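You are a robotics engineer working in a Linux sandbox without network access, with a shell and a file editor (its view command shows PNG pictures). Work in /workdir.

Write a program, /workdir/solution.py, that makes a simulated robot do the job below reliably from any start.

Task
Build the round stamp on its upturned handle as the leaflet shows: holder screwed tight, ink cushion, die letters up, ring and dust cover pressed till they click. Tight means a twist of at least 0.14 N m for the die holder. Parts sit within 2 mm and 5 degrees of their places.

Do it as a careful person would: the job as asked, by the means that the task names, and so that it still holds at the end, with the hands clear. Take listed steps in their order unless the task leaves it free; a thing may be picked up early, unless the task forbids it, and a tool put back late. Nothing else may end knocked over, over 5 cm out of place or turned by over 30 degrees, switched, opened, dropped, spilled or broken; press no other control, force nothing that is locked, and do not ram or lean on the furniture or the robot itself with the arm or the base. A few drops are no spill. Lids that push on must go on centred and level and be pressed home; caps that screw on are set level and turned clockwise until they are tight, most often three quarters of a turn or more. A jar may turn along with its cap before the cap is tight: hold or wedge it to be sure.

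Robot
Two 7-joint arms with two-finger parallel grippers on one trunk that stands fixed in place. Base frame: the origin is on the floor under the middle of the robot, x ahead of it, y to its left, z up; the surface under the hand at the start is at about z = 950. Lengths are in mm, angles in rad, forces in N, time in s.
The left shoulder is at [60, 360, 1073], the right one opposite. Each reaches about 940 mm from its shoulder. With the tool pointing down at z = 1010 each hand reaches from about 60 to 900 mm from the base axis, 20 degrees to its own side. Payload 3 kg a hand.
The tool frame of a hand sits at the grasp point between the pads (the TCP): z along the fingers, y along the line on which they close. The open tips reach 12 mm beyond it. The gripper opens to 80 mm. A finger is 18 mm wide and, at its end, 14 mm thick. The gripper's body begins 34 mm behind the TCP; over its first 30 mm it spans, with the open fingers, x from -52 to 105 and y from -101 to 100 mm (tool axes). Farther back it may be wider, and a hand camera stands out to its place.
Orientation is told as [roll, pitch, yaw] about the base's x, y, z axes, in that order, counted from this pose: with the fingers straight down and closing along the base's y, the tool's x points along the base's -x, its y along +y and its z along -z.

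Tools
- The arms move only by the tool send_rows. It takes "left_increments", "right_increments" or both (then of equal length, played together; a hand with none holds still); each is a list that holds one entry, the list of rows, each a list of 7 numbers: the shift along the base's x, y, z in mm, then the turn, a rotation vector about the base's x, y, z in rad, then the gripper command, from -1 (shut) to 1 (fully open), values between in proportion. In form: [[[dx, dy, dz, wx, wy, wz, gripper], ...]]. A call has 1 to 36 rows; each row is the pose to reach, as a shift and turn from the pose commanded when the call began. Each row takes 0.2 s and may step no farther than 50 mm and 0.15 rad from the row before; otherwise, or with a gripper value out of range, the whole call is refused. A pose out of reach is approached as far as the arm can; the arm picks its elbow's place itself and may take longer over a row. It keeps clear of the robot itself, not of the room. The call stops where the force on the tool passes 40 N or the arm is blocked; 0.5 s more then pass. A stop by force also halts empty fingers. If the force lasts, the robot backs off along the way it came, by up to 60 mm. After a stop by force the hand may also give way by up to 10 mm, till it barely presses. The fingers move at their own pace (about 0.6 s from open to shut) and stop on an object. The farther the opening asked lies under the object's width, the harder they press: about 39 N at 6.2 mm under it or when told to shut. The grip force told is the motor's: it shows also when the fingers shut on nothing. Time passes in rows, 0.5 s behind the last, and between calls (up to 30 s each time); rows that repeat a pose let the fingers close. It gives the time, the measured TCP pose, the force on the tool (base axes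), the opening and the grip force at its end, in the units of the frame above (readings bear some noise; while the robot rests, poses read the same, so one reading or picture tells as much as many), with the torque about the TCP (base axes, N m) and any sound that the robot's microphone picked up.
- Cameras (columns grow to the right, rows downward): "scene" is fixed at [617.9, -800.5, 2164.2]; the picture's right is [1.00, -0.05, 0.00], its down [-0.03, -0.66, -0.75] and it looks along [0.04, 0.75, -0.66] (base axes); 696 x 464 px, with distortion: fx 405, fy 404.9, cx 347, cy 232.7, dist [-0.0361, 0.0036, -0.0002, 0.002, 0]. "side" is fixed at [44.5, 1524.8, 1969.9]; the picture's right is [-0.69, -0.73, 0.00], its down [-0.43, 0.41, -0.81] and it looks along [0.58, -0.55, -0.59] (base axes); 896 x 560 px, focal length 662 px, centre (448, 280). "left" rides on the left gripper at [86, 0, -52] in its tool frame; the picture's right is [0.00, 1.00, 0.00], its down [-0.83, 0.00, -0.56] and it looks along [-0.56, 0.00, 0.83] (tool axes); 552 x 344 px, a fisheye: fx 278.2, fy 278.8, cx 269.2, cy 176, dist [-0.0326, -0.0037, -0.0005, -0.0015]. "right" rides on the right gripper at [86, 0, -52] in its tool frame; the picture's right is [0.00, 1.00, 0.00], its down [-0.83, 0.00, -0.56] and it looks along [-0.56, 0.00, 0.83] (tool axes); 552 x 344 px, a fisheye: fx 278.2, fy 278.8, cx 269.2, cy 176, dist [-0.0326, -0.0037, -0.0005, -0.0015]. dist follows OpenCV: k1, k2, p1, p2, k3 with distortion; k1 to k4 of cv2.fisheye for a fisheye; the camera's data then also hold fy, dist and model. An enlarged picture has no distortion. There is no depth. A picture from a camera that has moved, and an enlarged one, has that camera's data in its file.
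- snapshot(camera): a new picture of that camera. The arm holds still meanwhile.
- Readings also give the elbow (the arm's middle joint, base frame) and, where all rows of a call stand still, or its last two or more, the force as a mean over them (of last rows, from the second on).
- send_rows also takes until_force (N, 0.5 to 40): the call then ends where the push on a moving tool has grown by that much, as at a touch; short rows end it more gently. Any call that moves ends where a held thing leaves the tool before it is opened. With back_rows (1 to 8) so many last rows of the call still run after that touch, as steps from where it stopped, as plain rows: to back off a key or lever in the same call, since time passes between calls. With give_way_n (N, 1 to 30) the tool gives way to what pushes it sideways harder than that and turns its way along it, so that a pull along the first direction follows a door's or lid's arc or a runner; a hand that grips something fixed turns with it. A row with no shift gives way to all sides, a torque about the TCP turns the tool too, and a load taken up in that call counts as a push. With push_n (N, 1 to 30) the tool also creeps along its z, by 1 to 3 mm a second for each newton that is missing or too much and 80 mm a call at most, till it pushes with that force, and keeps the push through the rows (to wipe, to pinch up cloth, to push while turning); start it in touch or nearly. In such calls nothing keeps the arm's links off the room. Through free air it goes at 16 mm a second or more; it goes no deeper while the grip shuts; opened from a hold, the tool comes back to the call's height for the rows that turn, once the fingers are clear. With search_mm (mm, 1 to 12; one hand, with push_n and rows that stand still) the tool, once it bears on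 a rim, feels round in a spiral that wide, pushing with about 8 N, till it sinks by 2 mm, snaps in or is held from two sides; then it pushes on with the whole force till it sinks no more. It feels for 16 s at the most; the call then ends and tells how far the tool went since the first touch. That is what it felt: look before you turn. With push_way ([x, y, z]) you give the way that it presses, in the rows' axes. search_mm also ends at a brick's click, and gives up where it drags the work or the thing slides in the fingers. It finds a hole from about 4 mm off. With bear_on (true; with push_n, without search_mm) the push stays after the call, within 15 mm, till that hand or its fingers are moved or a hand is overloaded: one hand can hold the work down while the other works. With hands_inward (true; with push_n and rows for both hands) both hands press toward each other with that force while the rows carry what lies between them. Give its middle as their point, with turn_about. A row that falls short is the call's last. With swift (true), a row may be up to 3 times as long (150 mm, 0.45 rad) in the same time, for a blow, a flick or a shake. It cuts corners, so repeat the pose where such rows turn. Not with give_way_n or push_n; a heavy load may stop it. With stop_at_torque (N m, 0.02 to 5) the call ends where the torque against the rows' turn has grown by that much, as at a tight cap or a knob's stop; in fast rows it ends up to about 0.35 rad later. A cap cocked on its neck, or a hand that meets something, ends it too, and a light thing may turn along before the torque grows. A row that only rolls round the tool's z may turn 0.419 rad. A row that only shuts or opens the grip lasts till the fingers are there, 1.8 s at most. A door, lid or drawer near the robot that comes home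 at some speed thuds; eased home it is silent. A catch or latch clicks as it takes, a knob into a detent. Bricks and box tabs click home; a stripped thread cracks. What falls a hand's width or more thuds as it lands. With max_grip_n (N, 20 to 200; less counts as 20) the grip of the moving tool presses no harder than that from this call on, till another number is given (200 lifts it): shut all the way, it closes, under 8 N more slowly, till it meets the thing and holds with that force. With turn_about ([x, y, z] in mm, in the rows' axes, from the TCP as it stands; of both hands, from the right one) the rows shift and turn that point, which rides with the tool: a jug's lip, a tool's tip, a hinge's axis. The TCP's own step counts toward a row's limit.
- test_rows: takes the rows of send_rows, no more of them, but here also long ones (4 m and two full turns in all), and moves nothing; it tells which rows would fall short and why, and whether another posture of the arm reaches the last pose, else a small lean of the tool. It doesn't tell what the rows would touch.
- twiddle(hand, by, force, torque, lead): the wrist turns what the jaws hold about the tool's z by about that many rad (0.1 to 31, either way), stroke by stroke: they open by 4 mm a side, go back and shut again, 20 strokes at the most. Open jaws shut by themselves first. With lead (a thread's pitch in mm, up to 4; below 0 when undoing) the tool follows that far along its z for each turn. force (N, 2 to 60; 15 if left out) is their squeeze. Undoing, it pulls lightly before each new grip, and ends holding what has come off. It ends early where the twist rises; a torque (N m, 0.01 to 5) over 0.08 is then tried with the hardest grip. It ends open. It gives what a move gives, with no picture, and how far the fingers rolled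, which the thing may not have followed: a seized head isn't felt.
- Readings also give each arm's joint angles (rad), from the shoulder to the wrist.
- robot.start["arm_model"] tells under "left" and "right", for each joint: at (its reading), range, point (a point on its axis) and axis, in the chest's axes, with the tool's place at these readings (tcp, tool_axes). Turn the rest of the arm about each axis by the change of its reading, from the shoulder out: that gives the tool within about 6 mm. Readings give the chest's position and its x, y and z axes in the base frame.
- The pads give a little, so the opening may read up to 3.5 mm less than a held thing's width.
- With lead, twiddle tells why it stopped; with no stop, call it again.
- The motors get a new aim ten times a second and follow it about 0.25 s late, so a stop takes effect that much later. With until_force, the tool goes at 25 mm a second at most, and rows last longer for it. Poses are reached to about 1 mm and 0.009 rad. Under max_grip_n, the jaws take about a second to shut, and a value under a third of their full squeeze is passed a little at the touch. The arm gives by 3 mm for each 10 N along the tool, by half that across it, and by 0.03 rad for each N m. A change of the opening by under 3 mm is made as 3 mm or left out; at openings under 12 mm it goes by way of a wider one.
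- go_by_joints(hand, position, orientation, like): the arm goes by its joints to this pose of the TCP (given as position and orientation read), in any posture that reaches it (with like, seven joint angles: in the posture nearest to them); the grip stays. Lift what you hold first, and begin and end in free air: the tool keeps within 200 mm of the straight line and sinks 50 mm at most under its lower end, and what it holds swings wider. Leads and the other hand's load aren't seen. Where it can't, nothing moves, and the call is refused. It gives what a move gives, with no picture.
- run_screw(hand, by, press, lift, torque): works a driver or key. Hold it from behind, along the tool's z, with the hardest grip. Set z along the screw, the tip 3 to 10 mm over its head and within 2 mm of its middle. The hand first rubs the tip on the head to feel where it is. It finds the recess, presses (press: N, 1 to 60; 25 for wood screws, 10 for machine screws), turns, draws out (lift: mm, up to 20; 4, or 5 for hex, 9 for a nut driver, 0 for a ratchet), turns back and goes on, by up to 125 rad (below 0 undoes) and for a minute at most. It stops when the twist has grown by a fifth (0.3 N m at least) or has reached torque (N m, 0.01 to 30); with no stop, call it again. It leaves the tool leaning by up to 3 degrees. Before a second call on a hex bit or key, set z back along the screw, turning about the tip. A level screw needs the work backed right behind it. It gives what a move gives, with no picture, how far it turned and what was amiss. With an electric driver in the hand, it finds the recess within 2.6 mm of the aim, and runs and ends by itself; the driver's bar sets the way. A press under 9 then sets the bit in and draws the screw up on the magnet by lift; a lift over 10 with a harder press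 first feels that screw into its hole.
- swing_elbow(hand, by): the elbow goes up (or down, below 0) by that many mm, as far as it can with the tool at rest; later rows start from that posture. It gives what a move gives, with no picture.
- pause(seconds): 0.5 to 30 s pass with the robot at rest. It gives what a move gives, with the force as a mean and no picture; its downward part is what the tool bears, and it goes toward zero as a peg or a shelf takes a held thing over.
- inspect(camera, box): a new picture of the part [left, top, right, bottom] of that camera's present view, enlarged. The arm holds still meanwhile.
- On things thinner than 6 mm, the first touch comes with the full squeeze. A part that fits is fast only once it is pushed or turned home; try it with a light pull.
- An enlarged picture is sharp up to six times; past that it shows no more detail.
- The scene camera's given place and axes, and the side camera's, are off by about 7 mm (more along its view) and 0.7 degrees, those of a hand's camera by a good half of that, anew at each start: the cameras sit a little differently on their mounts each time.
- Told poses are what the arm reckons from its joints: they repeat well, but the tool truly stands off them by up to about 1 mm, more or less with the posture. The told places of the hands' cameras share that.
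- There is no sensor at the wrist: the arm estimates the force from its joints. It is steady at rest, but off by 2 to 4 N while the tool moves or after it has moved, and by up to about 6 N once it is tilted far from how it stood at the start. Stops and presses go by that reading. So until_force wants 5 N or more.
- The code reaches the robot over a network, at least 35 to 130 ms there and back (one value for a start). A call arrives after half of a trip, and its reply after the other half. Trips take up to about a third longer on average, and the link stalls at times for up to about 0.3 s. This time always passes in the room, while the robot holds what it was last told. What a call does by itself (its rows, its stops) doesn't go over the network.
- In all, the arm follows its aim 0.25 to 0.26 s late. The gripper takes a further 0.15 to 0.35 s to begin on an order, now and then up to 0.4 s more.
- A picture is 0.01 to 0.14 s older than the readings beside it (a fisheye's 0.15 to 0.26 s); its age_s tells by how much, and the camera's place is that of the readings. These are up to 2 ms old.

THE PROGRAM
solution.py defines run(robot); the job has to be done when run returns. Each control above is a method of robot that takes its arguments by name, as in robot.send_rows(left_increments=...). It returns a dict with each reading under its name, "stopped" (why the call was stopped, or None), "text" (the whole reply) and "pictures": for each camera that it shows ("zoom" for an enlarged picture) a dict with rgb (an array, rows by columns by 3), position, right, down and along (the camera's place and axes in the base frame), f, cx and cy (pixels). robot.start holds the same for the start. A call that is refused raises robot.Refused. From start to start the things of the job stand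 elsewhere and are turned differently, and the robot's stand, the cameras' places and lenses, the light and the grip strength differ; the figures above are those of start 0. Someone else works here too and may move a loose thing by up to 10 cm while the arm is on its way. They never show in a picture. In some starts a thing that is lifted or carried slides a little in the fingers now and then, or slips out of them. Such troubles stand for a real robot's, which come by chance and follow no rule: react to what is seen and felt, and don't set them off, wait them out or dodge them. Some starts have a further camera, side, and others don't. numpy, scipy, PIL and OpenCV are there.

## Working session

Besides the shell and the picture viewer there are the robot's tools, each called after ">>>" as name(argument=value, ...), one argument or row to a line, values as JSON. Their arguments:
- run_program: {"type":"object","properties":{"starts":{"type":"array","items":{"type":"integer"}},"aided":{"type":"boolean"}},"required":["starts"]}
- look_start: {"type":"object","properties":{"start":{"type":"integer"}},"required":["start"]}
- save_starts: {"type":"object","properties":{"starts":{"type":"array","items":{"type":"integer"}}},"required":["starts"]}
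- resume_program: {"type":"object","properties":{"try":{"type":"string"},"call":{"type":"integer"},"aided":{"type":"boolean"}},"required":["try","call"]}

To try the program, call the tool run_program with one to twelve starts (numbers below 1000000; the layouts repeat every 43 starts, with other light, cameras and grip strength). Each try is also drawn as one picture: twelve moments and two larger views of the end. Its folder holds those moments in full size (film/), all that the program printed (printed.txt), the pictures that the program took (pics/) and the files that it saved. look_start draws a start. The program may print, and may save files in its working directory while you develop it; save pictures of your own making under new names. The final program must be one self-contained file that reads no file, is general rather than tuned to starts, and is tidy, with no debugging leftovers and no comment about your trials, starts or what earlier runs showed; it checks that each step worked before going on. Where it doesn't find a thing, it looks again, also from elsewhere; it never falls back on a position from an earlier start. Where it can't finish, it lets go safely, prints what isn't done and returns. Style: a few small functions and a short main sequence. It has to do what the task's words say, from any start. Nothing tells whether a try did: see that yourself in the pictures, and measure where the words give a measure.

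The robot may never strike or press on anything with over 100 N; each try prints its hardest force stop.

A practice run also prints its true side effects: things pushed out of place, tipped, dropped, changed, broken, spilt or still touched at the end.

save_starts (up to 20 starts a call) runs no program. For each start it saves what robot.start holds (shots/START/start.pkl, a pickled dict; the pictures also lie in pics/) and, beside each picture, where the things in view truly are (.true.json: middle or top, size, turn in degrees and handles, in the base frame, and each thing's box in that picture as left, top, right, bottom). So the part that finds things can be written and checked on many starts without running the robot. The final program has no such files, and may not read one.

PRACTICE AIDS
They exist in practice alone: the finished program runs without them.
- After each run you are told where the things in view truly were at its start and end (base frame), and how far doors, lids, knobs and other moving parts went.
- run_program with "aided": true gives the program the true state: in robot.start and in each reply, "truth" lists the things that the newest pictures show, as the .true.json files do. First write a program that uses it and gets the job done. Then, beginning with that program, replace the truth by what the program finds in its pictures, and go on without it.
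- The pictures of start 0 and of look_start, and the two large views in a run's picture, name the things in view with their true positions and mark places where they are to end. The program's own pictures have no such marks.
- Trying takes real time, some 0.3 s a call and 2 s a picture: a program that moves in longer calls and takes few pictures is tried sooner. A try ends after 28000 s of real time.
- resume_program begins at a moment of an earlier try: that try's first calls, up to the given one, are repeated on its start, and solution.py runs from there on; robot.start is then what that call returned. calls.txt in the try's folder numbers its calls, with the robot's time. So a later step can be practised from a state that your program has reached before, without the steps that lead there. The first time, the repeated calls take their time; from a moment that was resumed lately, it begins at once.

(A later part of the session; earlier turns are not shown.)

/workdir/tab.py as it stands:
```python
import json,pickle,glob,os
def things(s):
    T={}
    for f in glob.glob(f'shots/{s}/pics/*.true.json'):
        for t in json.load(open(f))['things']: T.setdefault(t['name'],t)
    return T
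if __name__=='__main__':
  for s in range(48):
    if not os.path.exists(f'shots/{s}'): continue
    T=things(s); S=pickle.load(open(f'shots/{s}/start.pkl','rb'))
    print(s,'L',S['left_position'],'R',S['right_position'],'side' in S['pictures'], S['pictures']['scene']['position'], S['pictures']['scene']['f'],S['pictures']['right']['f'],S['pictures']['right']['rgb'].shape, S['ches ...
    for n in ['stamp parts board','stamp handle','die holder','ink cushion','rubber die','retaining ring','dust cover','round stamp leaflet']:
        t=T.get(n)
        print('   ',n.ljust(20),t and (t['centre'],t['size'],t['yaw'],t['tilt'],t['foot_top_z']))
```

```bash
cd /workdir && cat src/g_job.py dev/x_log.py dev/build.py dev/lib.py
```

```text
# ---------------------------------------------------------------- the job

STATIONS = {'right': ((380, 100), (600, 120)), 'left': ((400, 170), (600, 210))}  # ahead and outward
RIM = HOLDER.seat + HOLDER.height
SWEEP = 2.35  # how far the wrist turns to either side of its middle
ON_STUD = 59  # how high the holder's foot sits before it is turned


class Job:
    """The hands, the room and the stamp so far: the parts that are built in, and where its foot stands."""

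    def __init__(self, robot):
        self.hands = [Hand(robot, 'right'), Hand(robot, 'left')]
        self.room, self.built, self.stamp, self.surveys = None, [], None, 0

    @property
    def top(self):
        """The uppermost of the large parts that are built in."""
        return [part for part in self.built if part.radius > 20][-1]

    def note_stamp(self, foot):
        self.stamp = foot
        self.room.poses.update({part: Pose.standing(foot + UP * part.seat) for part in self.built})

    def park(self, hand):
        if length(hand.pose.at - hand.home.at) > 20:
            hand.move(*(route(self.room, hand, hand.home) if self.room else [hand.rise(), hand.home]))

    def travel(self, hand, goal):
        self.park(self.hands[hand is self.hands[0]])
        hand.move(*route(self.room, hand, goal))

    def photograph(self, hand):
        """Four views from the corners of each of a hand's stations, which lie elsewhere in each survey."""
        stations, aside = [], cylindrical(30 * bool(self.surveys), 0, 2.4 * self.surveys)
        for ahead, out in STATIONS[hand.side]:
            stations.append([])
            for x, y in ((0, 0), (0, 60), (60, 60), (60, 0)):
                at = X * (ahead + x) + hand.outward * (out + y) + UP * (CEILING + 20) + aside
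                hand.move(Pose.of_tool(at, np.pi, -0.55 * Y))
                if not hand.mount:
                    hand.calibrate()
                stations[-1].append(hand.view(hand.enlarge([40, 0, 500, 344])))
        hand.move(hand.home)
        return stations

    def survey(self):
        for hand in self.hands:
            self.park(hand)
            hand.set_opening(80)
        stations = [station for hand in self.hands for station in self.photograph(hand)]
        self.surveys += 1
        feet = {part: [COUNTER + 10] for part in PARTS if part not in self.built}
        if self.built:
            feet[self.top] = [COUNTER + self.top.seat]
        self.room = Room(stations, feet)
        if self.built:
            self.note_stamp(np.r_[self.where(self.top).at[:2], COUNTER])

    def where(self, part):
        if part not in self.room.poses:
            raise Stuck(f'the {part.name} is nowhere to be seen')
        return self.room.poses[part]

    def line_up(self, part):
        """Brings a hand over a part and looks at it closely. Gives that hand and its grip."""
        self.where(part)
        hand, grip = best_grip(self.room, self.hands, part)
        for _ in range(4):
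            hand.opening = part.width + 16
            self.travel(hand, grip + HOVER)
            self.room.poses[part] = hand.look_for(part, self.where(part), level=part is HANDLE)
            looked = hand.pose
            hand, grip = best_grip(self.room, self.hands, part)
            if length((grip + HOVER).at - looked.at) < 25 and length(turn_vector(grip.axes @ looked.axes.T)) < 0.45:
                return hand, grip
        raise Stuck(f'no steady view of the {part.name}')

    def take(self, part):
        hand, grip = self.line_up(part)
        hand.move_exactly(grip + UP * (part.height - part.tips + 12))
        if hand.feel(grip, 3) and length(hand.pose.at - grip.at) > 2.5:
            raise Stuck(f'the fingers met something beside the {part.name}')
        hand.move_exactly(grip)
        hand.grip(part)
        hand.held = grip.inverse() * self.room.poses.pop(part)
        hand.move(grip + UP * 45)
        return hand

    def put_down(self, hand, near):
        part, place = hand.load, self.room.free_place(near, None)
        self.travel(hand, hand.holding(place + UP * 35))
        hand.check_hold()
        hand.move(hand.holding(place + UP * 8))
        if not hand.feel(hand.holding(place - UP * 6)):
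            raise Stuck(f'the {part.name} did not meet the counter')
        hand.release()
        hand.move(hand.pose + HOVER)
        self.room.poses[part] = Pose.standing(place)

    def bring(self, part):
        """Holds a part square, just over the stamp; where the grip is askew, it is set down and taken anew."""
        for _ in range(4):
            hand = self.take(part)
            above = UP * (max(done.seat + done.height for done in self.built) + 6)
            if hand.holds_square():
                over = hand.holding(self.stamp + above + UP * 10)
                self.travel(hand, over + -55 * over.axes[:, 0])
                hand.check_hold()
            if hand.holds_square():
                self.note_stamp(hand.look_for(self.top, self.where(self.top), level=True).at - UP * self.top.seat)
                hand.move_exactly(hand.holding(self.stamp + above))
                return hand
            self.put_down(hand, self.stamp + hand.outward * 210)
        raise Stuck(f'the {part.name} will not sit square in the fingers')

    def lower(self, hand, deepest):
        """Lowers the load on the stamp. Tells how high over the stamp's foot it comes to rest."""
        hand.feel(hand.holding(self.stamp + UP * (deepest - 3)))
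        return (hand.pose * hand.held).at[2] - self.stamp[2]

    def let_go(self, hand):
        hand.release()
        hand.move(hand.pose + UP * 40)

    def inspect(self, hand, part):
        """Looks at a large part on the stamp. Tells how far it sits over its seat, and how far it leans."""
        pose = hand.look_for(part, Pose.standing(self.stamp + UP * part.seat))
        return pose.at[2] - self.stamp[2] - part.seat, angle(pose.z, UP)

    def stand_handle(self, part):
        hand = self.take(part)
        self.put_down(hand, np.array([350, -50, COUNTER]))
        self.stamp = hand.look_for(part, self.where(part), level=True).at

    def set_on_stud(self, part):
        hand = self.bring(part)
        if self.lower(hand, ON_STUD) > ON_STUD + 2.5:
            raise Stuck('the die holder is not on the stud')
        self.stroke(hand, 15)
        self.let_go(hand)

    def stroke(self, hand, force):
        """Pushes the holder down and turns it clockwise as far as the wrist goes. Tells how far it sank."""
        hand.push(force)
        foot, yaw = (hand.pose * hand.held).at, hand.attitude(hand.pose)[1]
        hand.push(force, [hand.holding(foot, a) for a in np.linspace(yaw, hand.middle_yaw(foot) - SWEEP, 37)[1:]])
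        return foot[2] - (hand.pose * hand.held).at[2]

    def tighten(self, part):
        hand, _ = self.line_up(part)
        foot, hand.held = self.where(part).at, grip_in_part(part, 0, 0).inverse()
        for _ in range(9):
            grip = hand.holding(foot, hand.middle_yaw(foot) + SWEEP)
            hand.move(grip + UP * max(hand.pose.at[2] - grip.at[2], 3))
            if hand.feel(grip + UP * 0.5, 4) and hand.pose.at[2] > grip.at[2] + 2.5:
                raise Stuck('the fingers met something beside the die holder')
            hand.move_exactly(grip + UP * 0.5)
            hand.grip(part)
            sunk = self.stroke(hand, 30)
            foot = np.r_[(hand.pose * hand.held).at[:2], foot[2] - sunk]
            hand.release()
            hand.move(hand.pose + UP * 4)
        hand.move(hand.pose + UP * 40)
        self.inspect(hand, part)

    def lay_in(self, part):
        hand = self.bring(part)
        self.lower(hand, RIM - part.tips)
        hand.move(hand.pose + UP * 0.7)
        self.let_go(hand)
        hand.set_opening(0)
        hand.move(Pose.of_tool(self.stamp + UP * (RIM + 12 + TIP), hand.middle_yaw(self.stamp)))
        hand.feel(Pose.of_tool(self.stamp + UP * (part.seat + part.height - 3 + TIP), hand.middle_yaw(self.stamp)))
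        print('top', hand.pose.at[2] - TIP - self.stamp[2] - part.seat - part.height)
        hand.move(hand.pose + UP * 50)

    def press_on(self, part):
        hand = self.bring(part)
        hand.clicked = False
        self.lower(hand, part.seat)
        hand.push(28)
        self.let_go(hand)
        self.inspect(hand, part)
        if not hand.clicked:
            raise Stuck(f'the {part.name} did not click')

    def back_off(self):
        """Sets down what is carried and lifts the hands clear."""
        for hand in self.hands:
            if hand.load:
                self.put_down(hand, hand.pose.at * [1, 1, 0] + UP * COUNTER)
            elif self.room and hand.pose.at[2] < CEILING:
                self.let_go(hand)

    def do(self, step, part):
        """Does a step. After any trouble it backs off, looks over the whole counter and tries again."""
        for attempt in range(4):
            try:
                if attempt or not self.room:
                    self.back_off()
                    self.survey()
                step(part)
                self.built += [part] * (part not in self.built)
                self.note_stamp(self.stamp)
                return True
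            except Stuck as trouble:
                print(trouble)
        return False


def run(robot):
    job = Job(robot)
    steps = [(job.stand_handle, HANDLE), (job.set_on_stud, HOLDER), (job.tighten, HOLDER), (job.lay_in, CUSHION),
             (job.lay_in, DIE), (job.press_on, RING), (job.press_on, COVER)]
    for step, part in steps:
        if not job.do(step, part):
            break
    for hand in job.hands:
        job.park(hand)
import pickle, time, functools
np.set_printoptions(precision=2, suppress=True, linewidth=220)
TRUTH = {}
LONG = {'handle': 'stamp handle', 'die holder': 'die holder', 'ink cushion': 'ink cushion', 'rubber die': 'rubber die', 'retaining ring': 'retaining ring', 'dust cover': 'dust cover'}
COUNT = [0]
LAST = {}
def wrap(cls, name, after):
    f = getattr(cls, name)
    @functools.wraps(f)
    def g(*a, **k):
        try: r = f(*a, **k)
        except Stuck as e:
            after(e, *a, **k); raise
        after(r, *a, **k); return r
    setattr(cls, name, g)
def _enlarge(self, box):
    rep = self.robot.inspect(camera=self.side, box=[int(e) for e in box])
    for t in rep.get('truth') or []: TRUTH[t['name']] = t
    LAST['pic'] = rep['pictures']['zoom']; COUNT[0] += 1
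    return rep['pictures']['zoom']
Hand.enlarge = _enlarge
def keep(h, kind, part, guess, res):
    pic = LAST['pic']; m = h.mount or CAMERA
    pickle.dump(dict(kind=kind, part=part.name, side=h.side, pic={k: pic[k] for k in ('rgb', 'f', 'cx', 'cy')}, at=h.pose.at, axes=h.pose.axes, mount=(m.at, m.axes), opening=float(h.read('grip_width')),
        guess=(guess.at, guess.axes) if guess else None, res=(res.at, res.axes) if isinstance(res, Pose) else None, truth=dict(TRUTH)), open(f'{COUNT[0]:03d}_{kind}_{part.name.split()[-1]}.pkl', 'wb'))
def err(part, pose):
    t = TRUTH.get(LONG[part.name])
    return f"err={pose(part.middle) - t['centre']} ttilt={t['tilt']} tyaw={t['yaw']}" if t else ''
_fit = fit
def fit(*a):
    r = _fit(*a); LAST['share'] = r[0]; return r
def T(h): return f"{h.reading['t']:6.1f} {h.side[0]}"
def _look(r, h, part, guess, level=False):
    keep(h, 'look', part, guess, r)
    print(T(h), f'#{COUNT[0]} look', part.name, f"share={LAST['share']:.2f}", r if isinstance(r, Stuck) else f"at={r.at} d={r(part.middle)-guess(part.middle)} tilt={np.degrees(angle(r.z, UP)):.1f} {err(part, r)}")
wrap(Hand, 'look_for', _look)
def _hold(r, h):
    keep(h, 'hold', h.load, None, h.held)
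    print(T(h), f'#{COUNT[0]} hold', h.load.name, f"share={LAST['share']:.2f} off={h.held.at-UP*(TIP+h.load.tips)} tilt={np.degrees(h.held.z[:2])} w={h.read('grip_width')} {err(h.load, h.pose*h.held)}", r or '')
wrap(Hand, 'check_hold', _hold)
def _send(r, h, poses, **o):
    extra = [l for l in h.reading['text'].split('\n') if l.startswith(('heard', 'out of'))]
    if o or r or extra:
        print(T(h), '  send', len(poses), o, 'p', h.pose.at, f"yaw={h.attitude(h.pose)[1]:.2f}", 'F', h.read('ft_force'), 'Tz', h.read('torque')[2], 'w', h.read('grip_width'), 'STOP ' + str(r)[:28] if r else '', extra or '')
wrap(Hand, 'send', _send)
wrap(Hand, 'grip', lambda r, h, part: print(T(h), 'grip', part.name, h.pose.at, 'lean', h.attitude(h.pose)[0][:2], f"yaw={h.attitude(h.pose)[1]:.2f}", 'w', h.read('grip_width'), 'F', h.read('ft_force'), r or ''))
wrap(Hand, 'move_exactly', lambda r, h, goal: length(h.pose.at - goal.at) > 0.3 and print(T(h), '  inexact', h.pose.at - goal.at))
wrap(Job, 'lower', lambda r, j, h, d: print(T(h), 'lower', r, 'wanted', d, 'off', h.load and ((h.pose*h.held).at-j.stamp)[:2]))
wrap(Job, 'survey', lambda r, j: print('survey', r or '', {p.name: v.at.round() for p, v in j.room.poses.items()} if j.room else None))
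def _stroke(r, j, h, force):
    if h.robot.start.get('truth'):
        h.picture(j.stamp + UP * 40, 120); a, b = TRUTH['stamp handle'], TRUTH['die holder']
        print(T(h), 'stroke', force, r, 'handle', a['centre'], a['yaw'], 'holder', b['centre'], b['yaw'], 'rel', (b['yaw'] - a['yaw']) % 360)
    else: print(T(h), 'stroke', force, r)
wrap(Job, 'stroke', _stroke)
wrap(Job, 'inspect', lambda r, j, h, part: print(T(h), 'inspect', part.name, r))
import sys,glob
s=''.join(open(f).read() for f in sorted(glob.glob('/workdir/src/*.py'))).rstrip('\n')+'\n'
for f in sys.argv[1:]: s+='\n\n'+open(f).read()
open('/workdir/solution.py','w').write(s); compile(s,'solution.py','exec'); print(len(s.split('\n')),'lines')
import sys,glob,pickle,os,time
sys.path.insert(0,'/workdir/dev'); sys.path.insert(0,'/workdir')
from mont import mont
from tab import things
exec(compile(''.join(open(f).read() for f in sorted(glob.glob('/workdir/src/*.py'))),'/tmp/all.py','exec'))
open('/tmp/all.py','w').write(''.join(open(f).read() for f in sorted(glob.glob('/workdir/src/*.py'))))
np.set_printoptions(precision=2,suppress=True,linewidth=200)
def load(f,mount=None):
    z=pickle.load(open(f,'rb')); p,R=z['pose']
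    v=View(z,Pose(p,R),mount or CAMERA,z['last'][z['hand']+'_grip_width']); v.z=z; v.file=f
    return v
def draw(v,outline,pose,rad=38,size=552,masked=True,gamma=0.7,label='',centre=None):
    P,D,W=outline(pose.inverse()(v.eye)); P=pose(P); c=P.mean(0) if centre is None else centre
    u=v.project(c); k=v.f*rad/((c-v.eye)@v.camera.z)/(size/2)
    M=np.array([[k,0,u[0]-k*size/2],[0,k,u[1]-k*size/2]])
    im=cv2.warpAffine(v.z['rgb'][...,::-1],M,(size,size),flags=cv2.INTER_CUBIC|cv2.WARP_INVERSE_MAP)
    im=((im/255.)**gamma*255).astype(np.uint8)
    sh=v.shows(P) if masked else W>0
    for q,w,s in zip((v.project(P)-M[:,2])/k,W,sh):
        cv2.circle(im,(int(q[0]*16),int(q[1]*16)),18,(0,0,255) if not s else (0,255,0) if w==1 else (0,255,255),-1,cv2.LINE_AA,4)
    im=cv2.rotate(im,cv2.ROTATE_180); cv2.putText(im,label,(3,14),0,0.45,(255,255,255),1); return im
def survey(run):
    D=pickle.load(open(run+'/survey.pkl','rb')); M={}
    for d in D:
        if d['kind']=='pads': s,M[d['side']]=camera_mount(d['pic']); assert s>0.75,(run,s)
    out={'wide':[],'mid':[],'pads':[]}
    for d in D:
        v=View(d['pic'],Pose(d['at'],d['axes']),M[d['side']],d['opening']); v.z=d['pic']; out[d['kind']].append(v)
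    return out
NM={'rubber die':DIE,'ink cushion':CUSHION,'die holder':HOLDER,'retaining ring':RING,'dust cover':COVER,'stamp handle':HANDLE}
def topmap(pts,T=None,k=1):
    Hm=np.zeros((950,1100)); i=((1100-pts[:,0])).astype(int); j=((650-pts[:,1])).astype(int); m=(i>=0)&(i<950)&(j>=0)&(j<1100)
    np.maximum.at(Hm,(i[m],j[m]),pts[m,2]); Hm=cv2.dilate(Hm,np.ones((3,3)))
    im=cv2.applyColorMap((np.sqrt(np.clip((Hm-945)/290,0,1))*255).astype(np.uint8),cv2.COLORMAP_JET); im[Hm==0]=0; im[(Hm>0)&(Hm<940)]=(255,0,255)
    for n,t in (T or {}).items():
        if 'size' not in t: continue
        c=t['centre']; r=((650-c[1],1100-c[0]),(t['size'][0],t['size'][1]) if n in NM else (t['size'][0],t['size'][1]),-t['yaw']-90); cv2.polylines(im,[cv2.boxPoints(r).astype(int)],True,(255,255,255),1)
    return im
BY={p.name:p for p in PARTS}
def shot(f):
    d=pickle.load(open(f,'rb')); tool=Pose(d['at'],d['axes'])
    v=View(d['pic'],ORIGIN if d['kind']=='hold' else tool,Pose(*d['mount']),d['opening']); v.z=d['pic']; v.d=d; v.true_tool=tool
    return v,BY[d['part']],Pose(*d['res']) if d['res'] else None
```

```bash
cd /workdir && cut -c1-200 runs/026_start37/printed.txt | head -150; ls runs/026_start37 runs/026_start27
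```

```text
survey  {'handle': array([591., 133., 951.]), 'die holder': array([584.,  19., 959.]), 'ink cushion': array([587., -82., 969.]), 'rubber die': array([ 585., -162.,  971.]), 'retaining ring': array([66
  81.2 l #19 look handle share=0.25 the handle is not where it was
the handle is not where it was
survey  {'handle': array([586.,  79., 951.]), 'die holder': array([584.,  18., 958.]), 'ink cushion': array([587., -82., 968.]), 'rubber die': array([ 585., -162.,  971.]), 'retaining ring': array([66
 161.4 l #36 look handle share=0.77 at=[584.73  78.06 950.53] d=[-1.39 -0.73 -0.39] tilt=0.0 err=[-0.27  0.06  0.53] ttilt=0 tyaw=-74.0
 166.4 l   inexact [-0.03 -0.66  0.47]
 169.8 l   send 14 {'until_force': 6} p [ 584.9   78.6 1005.2] yaw=-1.31 F [-0.6  1.2  1. ] Tz -0.08 w 46.0  
 172.1 l   inexact [-0.13  0.24 -0.23]
 174.3 l grip handle [ 584.6   78.3 1005.1] lean [-0. -0.] yaw=-1.31 w 27.9 F [0.1 0.  1.2] 
 178.9 l #37 hold handle share=0.84 off=[ 0.05 -0.03 -0.1 ] tilt=[-0.27  0.04] w=27.9 err=[ 0.4  -0.45 -0.1 ] ttilt=0 tyaw=-104.0 
 183.3 l   send 17 {'until_force': 6} p [ 318.3  -52.6 1005. ] yaw=-1.83 F [0.1 0.9 1.6] Tz 0.05 w 27.9 STOP stopped in row 12 (left hand 
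 185.0 l   send 9 {'until_force': 7} p [ 318.2  -52.4 1005. ] yaw=-1.83 F [0.2 1.1 1.8] Tz 0.07 w 27.9 STOP stopped in row 6 (left hand) 
 188.6 l #38 look handle share=0.80 at=[317.85 -52.28 949.9 ] d=[-0.15 -0.28 -0.1 ] tilt=0.0 err=[-0.15 -0.28 -0.1 ] ttilt=0 tyaw=-104.0
 192.0 l #39 look die holder share=0.87 at=[582.5   16.75 959.18] d=[-1.77 -1.19  1.39] tilt=0.0 err=[-0.5  -0.25  0.43] ttilt=0 tyaw=80.0
 197.3 l   inexact [-0.3  -0.45  0.72]
 199.9 l   send 10 {'until_force': 6} p [582.6  16.6 985.2] yaw=-1.57 F [0.  1.  0.9] Tz -0.2 w 60.0  
 201.1 l   inexact [ 0.2  -0.15 -0.18]
 203.3 l grip die holder [582.6  16.6 985.2] lean [ 0. -0.] yaw=-1.57 w 42.6 F [-0.9  1.1  1.4] 
 207.5 l #40 hold die holder share=0.85 off=[ 0.07  0.08 -0.04] tilt=[0.2  0.02] w=42.6 err=[ 0.4  -0.34 -0.21] ttilt=0 tyaw=65.0 
 207.5 l #41 look handle share=0.89 at=[317.92 -52.55 950.28] d=[ 0.07 -0.27  0.38] tilt=0.0 err=[-0.08 -0.55  0.28] ttilt=0 tyaw=-104.0
 212.7 l   inexact [ 0.3   0.08 -0.04]
 216.4 l   send 16 {'until_force': 6} p [ 317.   -53.2 1035.4] yaw=-1.84 F [ 0.6  1.3 -0.2] Tz -0.2 w 42.6 STOP stopped in row 15 (left hand 
 218.1 l   send 6 {'until_force': 7} p [ 317.3  -53.  1035.4] yaw=-1.84 F [0.1 1.4 0.4] Tz -0.2 w 42.6 STOP stopped in row 6 (left hand) 
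 218.1 l lower 58.856610632725165 wanted 59 off [-0.5  -0.31]
 221.1 l   send 12 {'push_n': 15} p [ 317.7  -53.8 1035.4] yaw=-1.84 F [-1.7  5.2 14.9] Tz -0.22 w 42.6  
 229.1 l   send 36 {'push_n': 15} p [ 318.8  -54.1 1034.9] yaw=-4.19 F [-0.1 -0.4 15.4] Tz -0.07 w 42.6  
 229.1 l stroke 15 0.49759444968344724 handle [319.0, -54.0, 982.0] -108.0 holder [319.0, -54.0, 1021.0] -70.0 rel 38.0
 238.9 l #43 look die holder share=0.86 at=[ 318.12  -53.16 1008.57] d=[ 0.2  -0.61  4.29] tilt=0.0 err=[ 0.12 -0.16 -0.18] ttilt=0 tyaw=-70.0
 252.3 l   send 16 {'until_force': 6} p [ 318.4  -53.1 1035.2] yaw=0.51 F [-0.6  0.   1.1] Tz -0.16 w 58.5  
 253.5 l   inexact [ 0.28 -0.04 -0.17]
 255.6 l grip die holder [ 318.4  -53.3 1035.1] lean [ 0. -0.] yaw=0.52 w 42.6 F [0.7 1.9 0.7] 
 258.6 l   send 12 {'push_n': 30} p [ 318.6  -53.6 1034.9] yaw=0.52 F [-2.4  7.  31.2] Tz -0.2 w 42.6  
 266.5 l   send 36 {'push_n': 30} p [ 319.1  -54.4 1033. ] yaw=-4.18 F [-0.7  7.5 29.7] Tz -0.02 w 42.6  
 266.5 l stroke 30 1.897685652424343 handle [319.0, -55.0, 982.0] -110.0 holder [319.0, -55.0, 1020.0] 20.0 rel 130.0
 283.6 l   send 3 {'until_force': 6} p [ 319.4  -54.8 1033.7] yaw=0.52 F [-0.2  0.8  0.8] Tz -0.13 w 58.5  
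 284.8 l   inexact [-0.02 -0.04  0.33]
 286.9 l grip die holder [ 319.3  -54.9 1033.7] lean [-0.   -0.01] yaw=0.52 w 42.6 F [0.3 0.5 0.4] 
 289.9 l   send 12 {'push_n': 30} p [ 319.7  -55.5 1033.9] yaw=0.52 F [-3.7  6.9 30.2] Tz -0.17 w 42.6  
 297.7 l   send 36 {'push_n': 30} p [ 319.9  -56.3 1031.9] yaw=-4.18 F [-6.   7.5 31.4] Tz -0.27 w 42.6  
 297.7 l stroke 30 1.9980407960650837 handle [320.0, -57.0, 982.0] -112.0 holder [320.0, -57.0, 1019.0] 109.0 rel 221.0
 314.7 l   send 3 {'until_force': 6} p [ 320.2  -57.2 1031.4] yaw=0.52 F [-0.6  0.7  0.4] Tz -0.3 w 58.5  
 319.2 l grip die holder [ 320.   -56.9 1031.3] lean [0. 0.] yaw=0.51 w 42.6 F [-0.3  1.3 -1.8] 
 322.2 l   send 12 {'push_n': 30} p [ 320.7  -57.8 1031.2] yaw=0.51 F [-2.9  7.4 30.2] Tz -0.28 w 42.6  
 330.0 l   send 36 {'push_n': 30} p [ 320.7  -58.4 1030.2] yaw=-4.18 F [-4.2  4.7 27.9] Tz -0.1 w 42.8  
 330.0 l stroke 30 0.9997896022794066 handle [321.0, -59.0, 982.0] -112.0 holder [321.0, -59.0, 1018.0] -159.0 rel 313.0
 347.1 l   send 3 {'until_force': 6} p [ 321.2  -58.9 1030.7] yaw=0.51 F [-1.6  1.4  0.6] Tz -0.08 w 58.7  
 351.7 l grip die holder [ 320.7  -58.5 1030.5] lean [-0. -0.] yaw=0.52 w 42.8 F [-0.6  0.5  0.5] 
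 354.6 l   send 12 {'push_n': 30} p [ 320.9  -58.8 1030.4] yaw=0.52 F [-2.9  5.9 29.2] Tz -0.07 w 42.8  
 362.4 l   send 36 {'push_n': 30} p [ 321.7  -60.  1029.6] yaw=-4.18 F [-0.2  4.1 33. ] Tz -0.25 w 42.8  
 362.4 l stroke 30 0.7992636079778777 handle [322.0, -60.0, 982.0] -115.0 holder [322.0, -60.0, 1017.0] -68.0 rel 47.0
 380.9 l   send 3 {'until_force': 6} p [ 322.1  -60.7 1029.3] yaw=0.52 F [0.4 0.9 1.4] Tz -0.06 w 58.7  
 385.5 l   inexact [ 0.63  0.48 -0.18]
 387.7 l grip die holder [ 322.5  -59.7 1029.6] lean [0. 0.] yaw=0.52 w 42.8 F [-0.6  0.4 -1.1] 
 390.7 l   send 12 {'push_n': 30} p [ 322.9  -60.4 1029.6] yaw=0.52 F [-3.1  7.3 30.6] Tz -0.24 w 42.8  
 398.4 l   send 36 {'push_n': 30} p [ 322.8  -63.  1028.6] yaw=-4.18 F [-1.3  1.2 30.2] Tz 0.06 w 42.8  
 398.4 l stroke 30 0.9973831972683911 handle [324.0, -64.0, 982.0] -154.0 holder [323.0, -64.0, 1016.0] 23.0 rel 177.0
 416.8 l   send 3 {'until_force': 6} p [ 322.5  -63.3 1028.8] yaw=0.51 F [-1.2  0.7  0.3] Tz -0.04 w 58.7  
 421.4 l   inexact [-0.04  0.34 -0.08]
 423.6 l grip die holder [ 322.9  -63.  1029. ] lean [ 0. -0.] yaw=0.51 w 42.8 F [-0.4 -0.1 -0.4] 
 426.6 l   send 12 {'push_n': 30} p [ 323.4  -64.  1029. ] yaw=0.51 F [-2.3  5.5 29. ] Tz -0.28 w 42.8  
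 434.4 l   send 36 {'push_n': 30} p [ 324.   -66.4 1028.8] yaw=-4.17 F [-2.3 -0.3 28.2] Tz 0.04 w 42.8  
 434.4 l stroke 30 0.19744896228655762 handle [323.0, -66.0, 982.0] -61.0 holder [323.0, -66.0, 1016.0] 114.0 rel 175.0
 451.4 l   send 3 {'until_force': 6} p [ 323.8  -66.3 1028.9] yaw=0.51 F [-0.4  0.9 -0.1] Tz -0.19 w 58.7  
 456.1 l grip die holder [ 324.1  -66.6 1028.6] lean [-0. -0.] yaw=0.52 w 42.9 F [-1.1  1.7  2.7] 
 459.1 l   send 12 {'push_n': 30} p [ 324.7  -67.3 1028.6] yaw=0.52 F [-3.9  7.  29.7] Tz -0.29 w 42.9  
 466.9 l   send 36 {'push_n': 30} p [ 325.3  -69.  1029. ] yaw=-4.18 F [-3.1  0.3 30.6] Tz 0.11 w 42.9  
 466.9 l stroke 30 -0.4017357709913085 handle [325.0, -69.0, 982.0] 31.0 holder [325.0, -69.0, 1016.0] -154.0 rel 175.0
 485.1 l   send 3 {'until_force': 6} p [ 325.7  -69.7 1029.1] yaw=0.51 F [-0.9  0.5  1. ] Tz -0.1 w 58.9  
 489.8 l   inexact [ 1.04  0.2  -0.58]
 492.0 l grip die holder [ 326.   -68.9 1028.6] lean [ 0. -0.] yaw=0.52 w 42.9 F [-0.1  0.4  2.6] 
 494.9 l   send 12 {'push_n': 30} p [ 326.2  -70.1 1028.7] yaw=0.52 F [-4.4  8.3 31.9] Tz -0.13 w 42.9  
 502.7 l   send 36 {'push_n': 30} p [ 327.   -70.5 1028.6] yaw=-4.18 F [-1.4  2.4 29.3] Tz -0.01 w 42.9  
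 502.7 l stroke 30 0.09921101117765829 handle [327.0, -70.0, 982.0] 123.0 holder [327.0, -70.0, 1016.0] -64.0 rel 173.0
 519.5 l   send 3 {'until_force': 6} p [ 326.9  -70.5 1029.3] yaw=0.51 F [-0.2  0.7  0.7] Tz -0.13 w 59.1  
 524.4 l   inexact [-0.5   0.38 -0.28]
 526.6 l grip die holder [ 326.6  -70.5 1028.8] lean [-0. -0.] yaw=0.51 w 42.9 F [ 0.  -0.3  0.1] 
 529.6 l   send 12 {'push_n': 30} p [ 327.1  -71.1 1028.8] yaw=0.51 F [-4.1  6.2 29.5] Tz -0.1 w 42.9  
 537.3 l   send 36 {'push_n': 30} p [ 327.7  -73.  1028.7] yaw=-4.17 F [-2.2  1.8 29.2] Tz 0.06 w 42.9  
 537.3 l stroke 30 0.09725172718185604 handle [327.0, -73.0, 982.0] -145.0 holder [327.0, -73.0, 1016.0] 27.0 rel 172.0
 545.8 l #53 look die holder share=0.46 at=[ 324.81  -60.45 1003.13] d=[  6.98 -11.69  -1.75] tilt=18.0 err=[-1.1   6.76 -1.22] ttilt=0 tyaw=27.0
 545.8 l inspect die holder (np.float64(-1.1498716910150506), np.float64(0.3140843000260524))
 549.5 l #54 look ink cushion share=0.97 at=[585.24 -83.18 969.63] d=[-1.8  -0.79  1.15] tilt=0.0 err=[ 0.24 -0.18  0.13] ttilt=0 tyaw=-91.0
 555.0 l   inexact [-0.64 -0.42  0.37]
 557.2 l   send 8 {'until_force': 6} p [585.5 -82.9 984.5] yaw=-3.93 F [-1.8 -0.3  1.7] Tz -0.3 w 54.0  
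 561.9 l   inexact [ 0.36  0.08 -0.23]
 564.1 l grip ink cushion [585.6 -83.1 984.7] lean [0. 0.] yaw=-3.93 w 36.3 F [-0.3  0.1  0.4] 
 570.4 l #55 hold ink cushion share=0.88 off=[ 0.87  0.27 -1.29] tilt=[-2.06 -0.  ] w=36.3 err=[ 0.42 -0.02  0.49] ttilt=1 tyaw=28.0 
 570.4 l #56 look die holder share=0.45 at=[ 327.01  -63.9  1011.65] d=[  9.09 -11.35   7.37] tilt=0.0 err=[1.01 7.1  7.9 ] ttilt=0 tyaw=27.0
 575.6 l   inexact [ 0.05 -0.01  0.62]
 579.2 l   send 15 {'until_force': 6} p [ 326.5  -63.7 1044.1] yaw=-1.83 F [1.2 0.9 1.1] Tz -0.11 w 36.3  
 579.2 l lower 72.42337794993273 wanted 76.0 off [-0.18  0.45]
 592.5 l   send 22 {'until_force': 6} p [ 327.3  -63.8 1041. ] yaw=-1.83 F [0.5 0.9 1.5] Tz -0.18 w 0.0  
top -3.4452792149975267
 597.8 l #57 look rubber die share=0.90 at=[ 583.74 -163.05  970.42] d=[-1.48 -0.67 -0.15] tilt=0.0 err=[-0.26 -0.05  0.72] ttilt=0 tyaw=-91.0
 601.0 l   inexact [ 0.16  0.05 -0.52]
 603.6 l   send 9 {'until_force': 6} p [ 584.1 -163.3  986. ] yaw=-1.83 F [-0.8  1.6  0.6] Tz -0.34 w 53.8  
 608.3 l   inexact [ 0.46 -0.15  0.18]
 610.5 l grip rubber die [ 584.  -163.4  985.3] lean [ 0. -0.] yaw=-1.83 w 35.0 F [0.1 1.5 0.4] 
 614.4 l #58 hold rubber die share=0.91 off=[-4.12  0.07  2.49] tilt=[2.4 0. ] w=35.0 err=[-1.07 -2.69 -2.5 ] ttilt=0 tyaw=-96.0 
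 617.2 l #59 hold rubber die share=0.89 off=[-4.31  0.06  2.64] tilt=[2.67 0.  ] w=35.0 err=[ 0.8  -3.24 -2.6 ] ttilt=2 tyaw=-77.0 
 621.4 l   send 16 {'until_force': 6} p [318.1 151.2 966.1] yaw=-1.51 F [-0.1 -0.4  1.1] Tz -0.01 w 35.0 STOP stopped in row 11 (left hand 
 623.1 l   send 7 {'until_force': 7} p [317.8 151.6 965.5] yaw=-1.51 F [-0.6  0.6  1.8] Tz -0.05 w 35.0 STOP stopped in row 6 (left hand) 
 627.9 l #60 look rubber die share=0.89 at=[317.94 151.2  950.03] d=[-0.06  3.2   0.03] tilt=0.0 err=[-0.06  0.2   0.33] ttilt=0 tyaw=-77.0
 634.6 l   send 9 {'until_force': 6} p [318.2 151.  964.8] yaw=-1.57 F [-0.6  0.6  2.3] Tz -0.07 w 54.0  
 640.3 l grip rubber die [318.1 151.  964.8] lean [0. 0.] yaw=-1.57 w 35.0 F [-0.3  0.5  0.6] 
 644.2 l #61 hold rubber die share=0.91 off=[-2.9   0.03  1.74] tilt=[ 2.32 -0.01] w=35.0 err=[-0.84 -3.48 -1.44] ttilt=0 tyaw=-92.0 
 644.2 l #62 look die holder share=0.87 at=[ 326.75  -70.9  1004.24] d=[-0.26 -7.   -7.4 ] tilt=0.0 err=[0.75 0.1  0.49] ttilt=0 tyaw=27.0
 649.6 l   inexact [ 0.5   0.15 -0.49]
 652.6 l   send 13 {'until_force': 6} p [ 326.6  -68.8 1042.6] yaw=-1.84 F [0.9 0.6 0.1] Tz -0.11 w 35.0 STOP stopped in row 12 (left hand 
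 654.0 l   send 5 {'until_force': 7} p [ 327.2  -69.2 1042.5] yaw=-1.84 F [1.  2.2 1.9] Tz -0.05 w 35.0 STOP stopped in row 4 (left hand) 
 654.0 l lower 75.60410725526765 wanted 76.5 off [-0.16 -0.39]
 664.3 l   send 14 {'until_force': 6} p [ 327.4  -71.  1048.4] yaw=-1.83 F [-0.4  0.4  1.6] Tz 0.01 w 0.0 STOP stopped in row 9 (left hand) 
 666.5 l   send 8 {'until_force': 7} p [ 326.2  -71.2 1044.9] yaw=-1.83 F [-0.9  1.4  5.6] Tz 0.02 w 0.0  
top -0.7428084746233932
 671.6 l #63 look retaining ring share=0.89 at=[664.79 -11.14 959.5 ] d=[-1.84 -1.2   0.77] tilt=0.0 err=[-0.21 -0.14  0.9 ] ttilt=0 tyaw=-142.0
 675.9 l   inexact [ 0.21 -0.16  0.3 ]
 678.4 l   send 10 {'until_force': 6} p [664.6 -10.9 977.5] yaw=-2.36 F [0.3 1.2 1.5] Tz -0.06 w 65.2  
 683.1 l   inexact [ 0.11 -0.36  0.2 ]
 685.5 l grip retaining ring [664.5 -11.4 978.1] lean [-0. -0.] yaw=-2.35 w 47.7 F [-0.3  0.2 -0.1] 
 690.1 l #64 hold retaining ring share=0.90 off=[0.13 0.1  0.59] tilt=[0.26 0.01] w=47.5 err=[-0.46 -0.7  -0.09] ttilt=0 tyaw=-113.0 
 690.1 l #65 look die holder share=0.87 at=[ 327.26  -71.68 1004.21] d=[ 0.51 -0.78 -0.03] tilt=0.0 err=[ 0.26 -0.68  0.46] ttilt=0 tyaw=27.0
 695.5 l   inexact [ 0.4   0.16 -0.51]
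 698.9 l   send 14 {'until_force': 6} p [ 327.8  -72.1 1044.2] yaw=-1.84 F [0.1 1.5 1.6] Tz 0.02 w 47.5  
 701.9 l   send 13 {'until_force': 6} p [ 326.8  -72.4 1036.6] yaw=-1.84 F [-0.8  0.7  1.9] Tz -0.03 w 47.5 STOP stopped in row 12 (left hand 
 703.6 l   send 7 {'until_force': 7} p [ 327.1  -72.6 1036.6] yaw=-1.84 F [-0.1  0.2  0.9] Tz -0.12 w 47.5 STOP stopped in row 6 (left hand) 
 703.6 l lower 67.19377678992964 wanted 66.2 off [-0.04 -0.74]
 706.6 l   send 12 {'push_n': 28} p [ 327.5  -73.1 1035.2] yaw=-1.84 F [-3.2  7.3 27.9] Tz -0.11 w 47.5  ['heard: snap']
 714.9 l #66 look retaining ring share=0.85 at=[ 327.1   -72.53 1016.25] d=[-0.16 -0.86 -0.16] tilt=0.0 err=[ 0.1  -0.53 -0.35] ttilt=0 tyaw=-112.0
 714.9 l inspect retaining ring (np.float64(-0.16256504784674064), np.float64(1.955851092778198e-06))
 723.8 r #67 look dust cover share=0.74 at=[ 692.67 -132.52  960.15] d=[-1.44 -0.49  2.38] tilt=0.0 err=[0.67 0.48 1.05] ttilt=0 tyaw=26.0
 729.1 r   inexact [-0.37  0.02  0.05]
 731.7 r   send 10 {'until_force': 6} p [ 693.3 -132.5  980.1] yaw=1.57 F [1.5 1.  2.3] Tz 0.23 w 69.9  
 736.4 r   inexact [ 0.73 -0.38  0.65]
 738.5 r grip dust cover [ 693.2 -132.5  981.2] lean [-0. -0.] yaw=1.57 w 53.0 F [1.7 1.8 0. ] 
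 743.1 r #68 hold dust cover share=0.65 off=[-0.53 -0.01  0.78] tilt=[0.23 0.01] w=53.0 err=[-0.01  0.34  0.62] ttilt=0 tyaw=30.0 
 743.1 r #69 look retaining ring share=0.83 at=[ 326.89  -72.27 1016.78] d=[-0.37 -0.59  0.37] tilt=0.0 err=[-0.11 -0.27  0.18] ttilt=0 tyaw=-112.0
 748.4 r   inexact [ 0.78  0.21 -0.36]
 751.4 r   send 12 {'until_force': 6} p [ 327.1  -72.3 1048.4] yaw=1.64 F [ 1.3 -0.1  0.7] Tz 0.0 w 53.0  
 753.9 r   send 12 {'until_force': 6} p [ 326.7  -72.5 1043. ] yaw=1.64 F [ 2.2 -0.7  2.1] Tz 0.14 w 53.0 STOP stopped in row 10 (right han 
 755.4 r   send 7 {'until_force': 7} p [ 327.1  -72.6 1043. ] yaw=1.64 F [ 2.2 -0.3  1.5] Tz -0.01 w 53.0 STOP stopped in row 5 (right hand 
 755.4 r lower 71.3349407033154 wanted 70 off [0.26 0.01]
 758.5 r   send 12 {'push_n': 28} p [ 327.7  -72.5 1041.7] yaw=1.64 F [ 0.  -5.5 29.3] Tz 0.13 w 53.0  ['heard: snap']
 765.6 r #70 look dust cover share=0.68 at=[ 326.82  -72.84 1020.9 ] d=[-0.07 -0.57  0.32] tilt=0.0 err=[-0.18  0.16  0.8 ] ttilt=0 tyaw=31.0
 765.6 r inspect dust cover (np.float64(0.317119269298928), np.float64(2.503842967941603e-06))
runs/026_start27:
019_look_handle.pkl
020_hold_handle.pkl
021_look_handle.pkl
022_look_holder.pkl
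039_look_holder.pkl
056_look_holder.pkl
057_hold_holder.pkl
058_hold_holder.pkl
059_look_holder.pkl
060_hold_holder.pkl
061_look_handle.pkl
063_look_holder.pkl
073_look_holder.pkl
090_look_holder.pkl
100_look_holder.pkl
117_look_holder.pkl
127_look_holder.pkl
128_look_cushion.pkl
129_hold_cushion.pkl
130_look_holder.pkl
131_hold_cushion.pkl
148_look_cushion.pkl
149_hold_cushion.pkl
150_look_cushion.pkl
151_hold_cushion.pkl
152_look_holder.pkl
153_look_die.pkl
154_hold_die.pkl
155_hold_die.pkl
156_look_die.pkl
157_hold_die.pkl
158_hold_die.pkl
159_look_die.pkl
160_hold_die.pkl
177_look_die.pkl
178_look_die.pkl
195_look_die.pkl
196_look_die.pkl
213_look_die.pkl
214_look_die.pkl
calls.txt
film
film.png
pics
printed.txt
solution.py

runs/026_start37:
019_look_handle.pkl
036_look_handle.pkl
037_hold_handle.pkl
038_look_handle.pkl
039_look_holder.pkl
040_hold_holder.pkl
041_look_handle.pkl
043_look_holder.pkl
053_look_holder.pkl
054_look_cushion.pkl
055_hold_cushion.pkl
056_look_holder.pkl
057_look_die.pkl
058_hold_die.pkl
059_hold_die.pkl
060_look_die.pkl
061_hold_die.pkl
062_look_holder.pkl
063_look_ring.pkl
064_hold_ring.pkl
065_look_holder.pkl
066_look_ring.pkl
067_look_cover.pkl
068_hold_cover.pkl
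069_look_ring.pkl
070_look_cover.pkl
calls.txt
film
film.png
pics
printed.txt
solution.py
```

```bash
cd /workdir && cat dev/t12.py; wc -l runs/026_start37/calls.txt; head -40 runs/026_start37/calls.txt | cut -c1-200
```

```text
from lib import *
ims=[]
for f in ['runs/026_start37/058_hold_die.pkl','runs/026_start27/154_hold_die.pkl','runs/026_start27/155_hold_die.pkl']:
    v,part,res=shot(f); ims.append(draw(v,part.outline,res,rad=26,size=620,label=f))
    g=Pose.standing(UP*(TIP+part.tips),-UP); ims.append(draw(v,part.outline,g,rad=26,size=620,label='nominal',centre=res(part.middle)))
    for st in (PINCHED,LEVEL):
        s,p=refine(part.outline,g,[v],st,(1,0.8,0.6,0.5)); print(f,round(s,2),p.at-g.at,np.degrees(p.z[:2]))
mont([ims[i] for i in (0,2,4,1,3,5)],cols=3,size=620,rot=False)
405 runs/026_start37/calls.txt
1 3.8 s send_rows
2 5.6 s send_rows
3 9.5 s send_rows
4 11.3 s send_rows
5 14.9 s send_rows
6 14.9 s inspect
7 15.2 s inspect
8 16.6 s send_rows
9 16.6 s inspect
10 18.0 s send_rows
11 18.1 s inspect
12 19.5 s send_rows
13 19.5 s inspect
14 21.5 s send_rows
15 21.6 s inspect
16 22.9 s send_rows
17 23.0 s inspect
18 24.4 s send_rows
19 24.4 s inspect
20 25.8 s send_rows
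21 25.9 s inspect
22 29.5 s send_rows
23 33.0 s send_rows
24 33.1 s inspect
25 33.5 s inspect
26 34.9 s send_rows
27 34.9 s inspect
28 36.3 s send_rows
29 36.4 s inspect
30 37.8 s send_rows
31 37.8 s inspect
32 39.6 s send_rows
33 39.7 s inspect
34 41.0 s send_rows
35 41.1 s inspect
36 42.5 s send_rows
37 42.5 s inspect
38 43.9 s send_rows
39 44.0 s inspect
40 47.6 s send_rows
```

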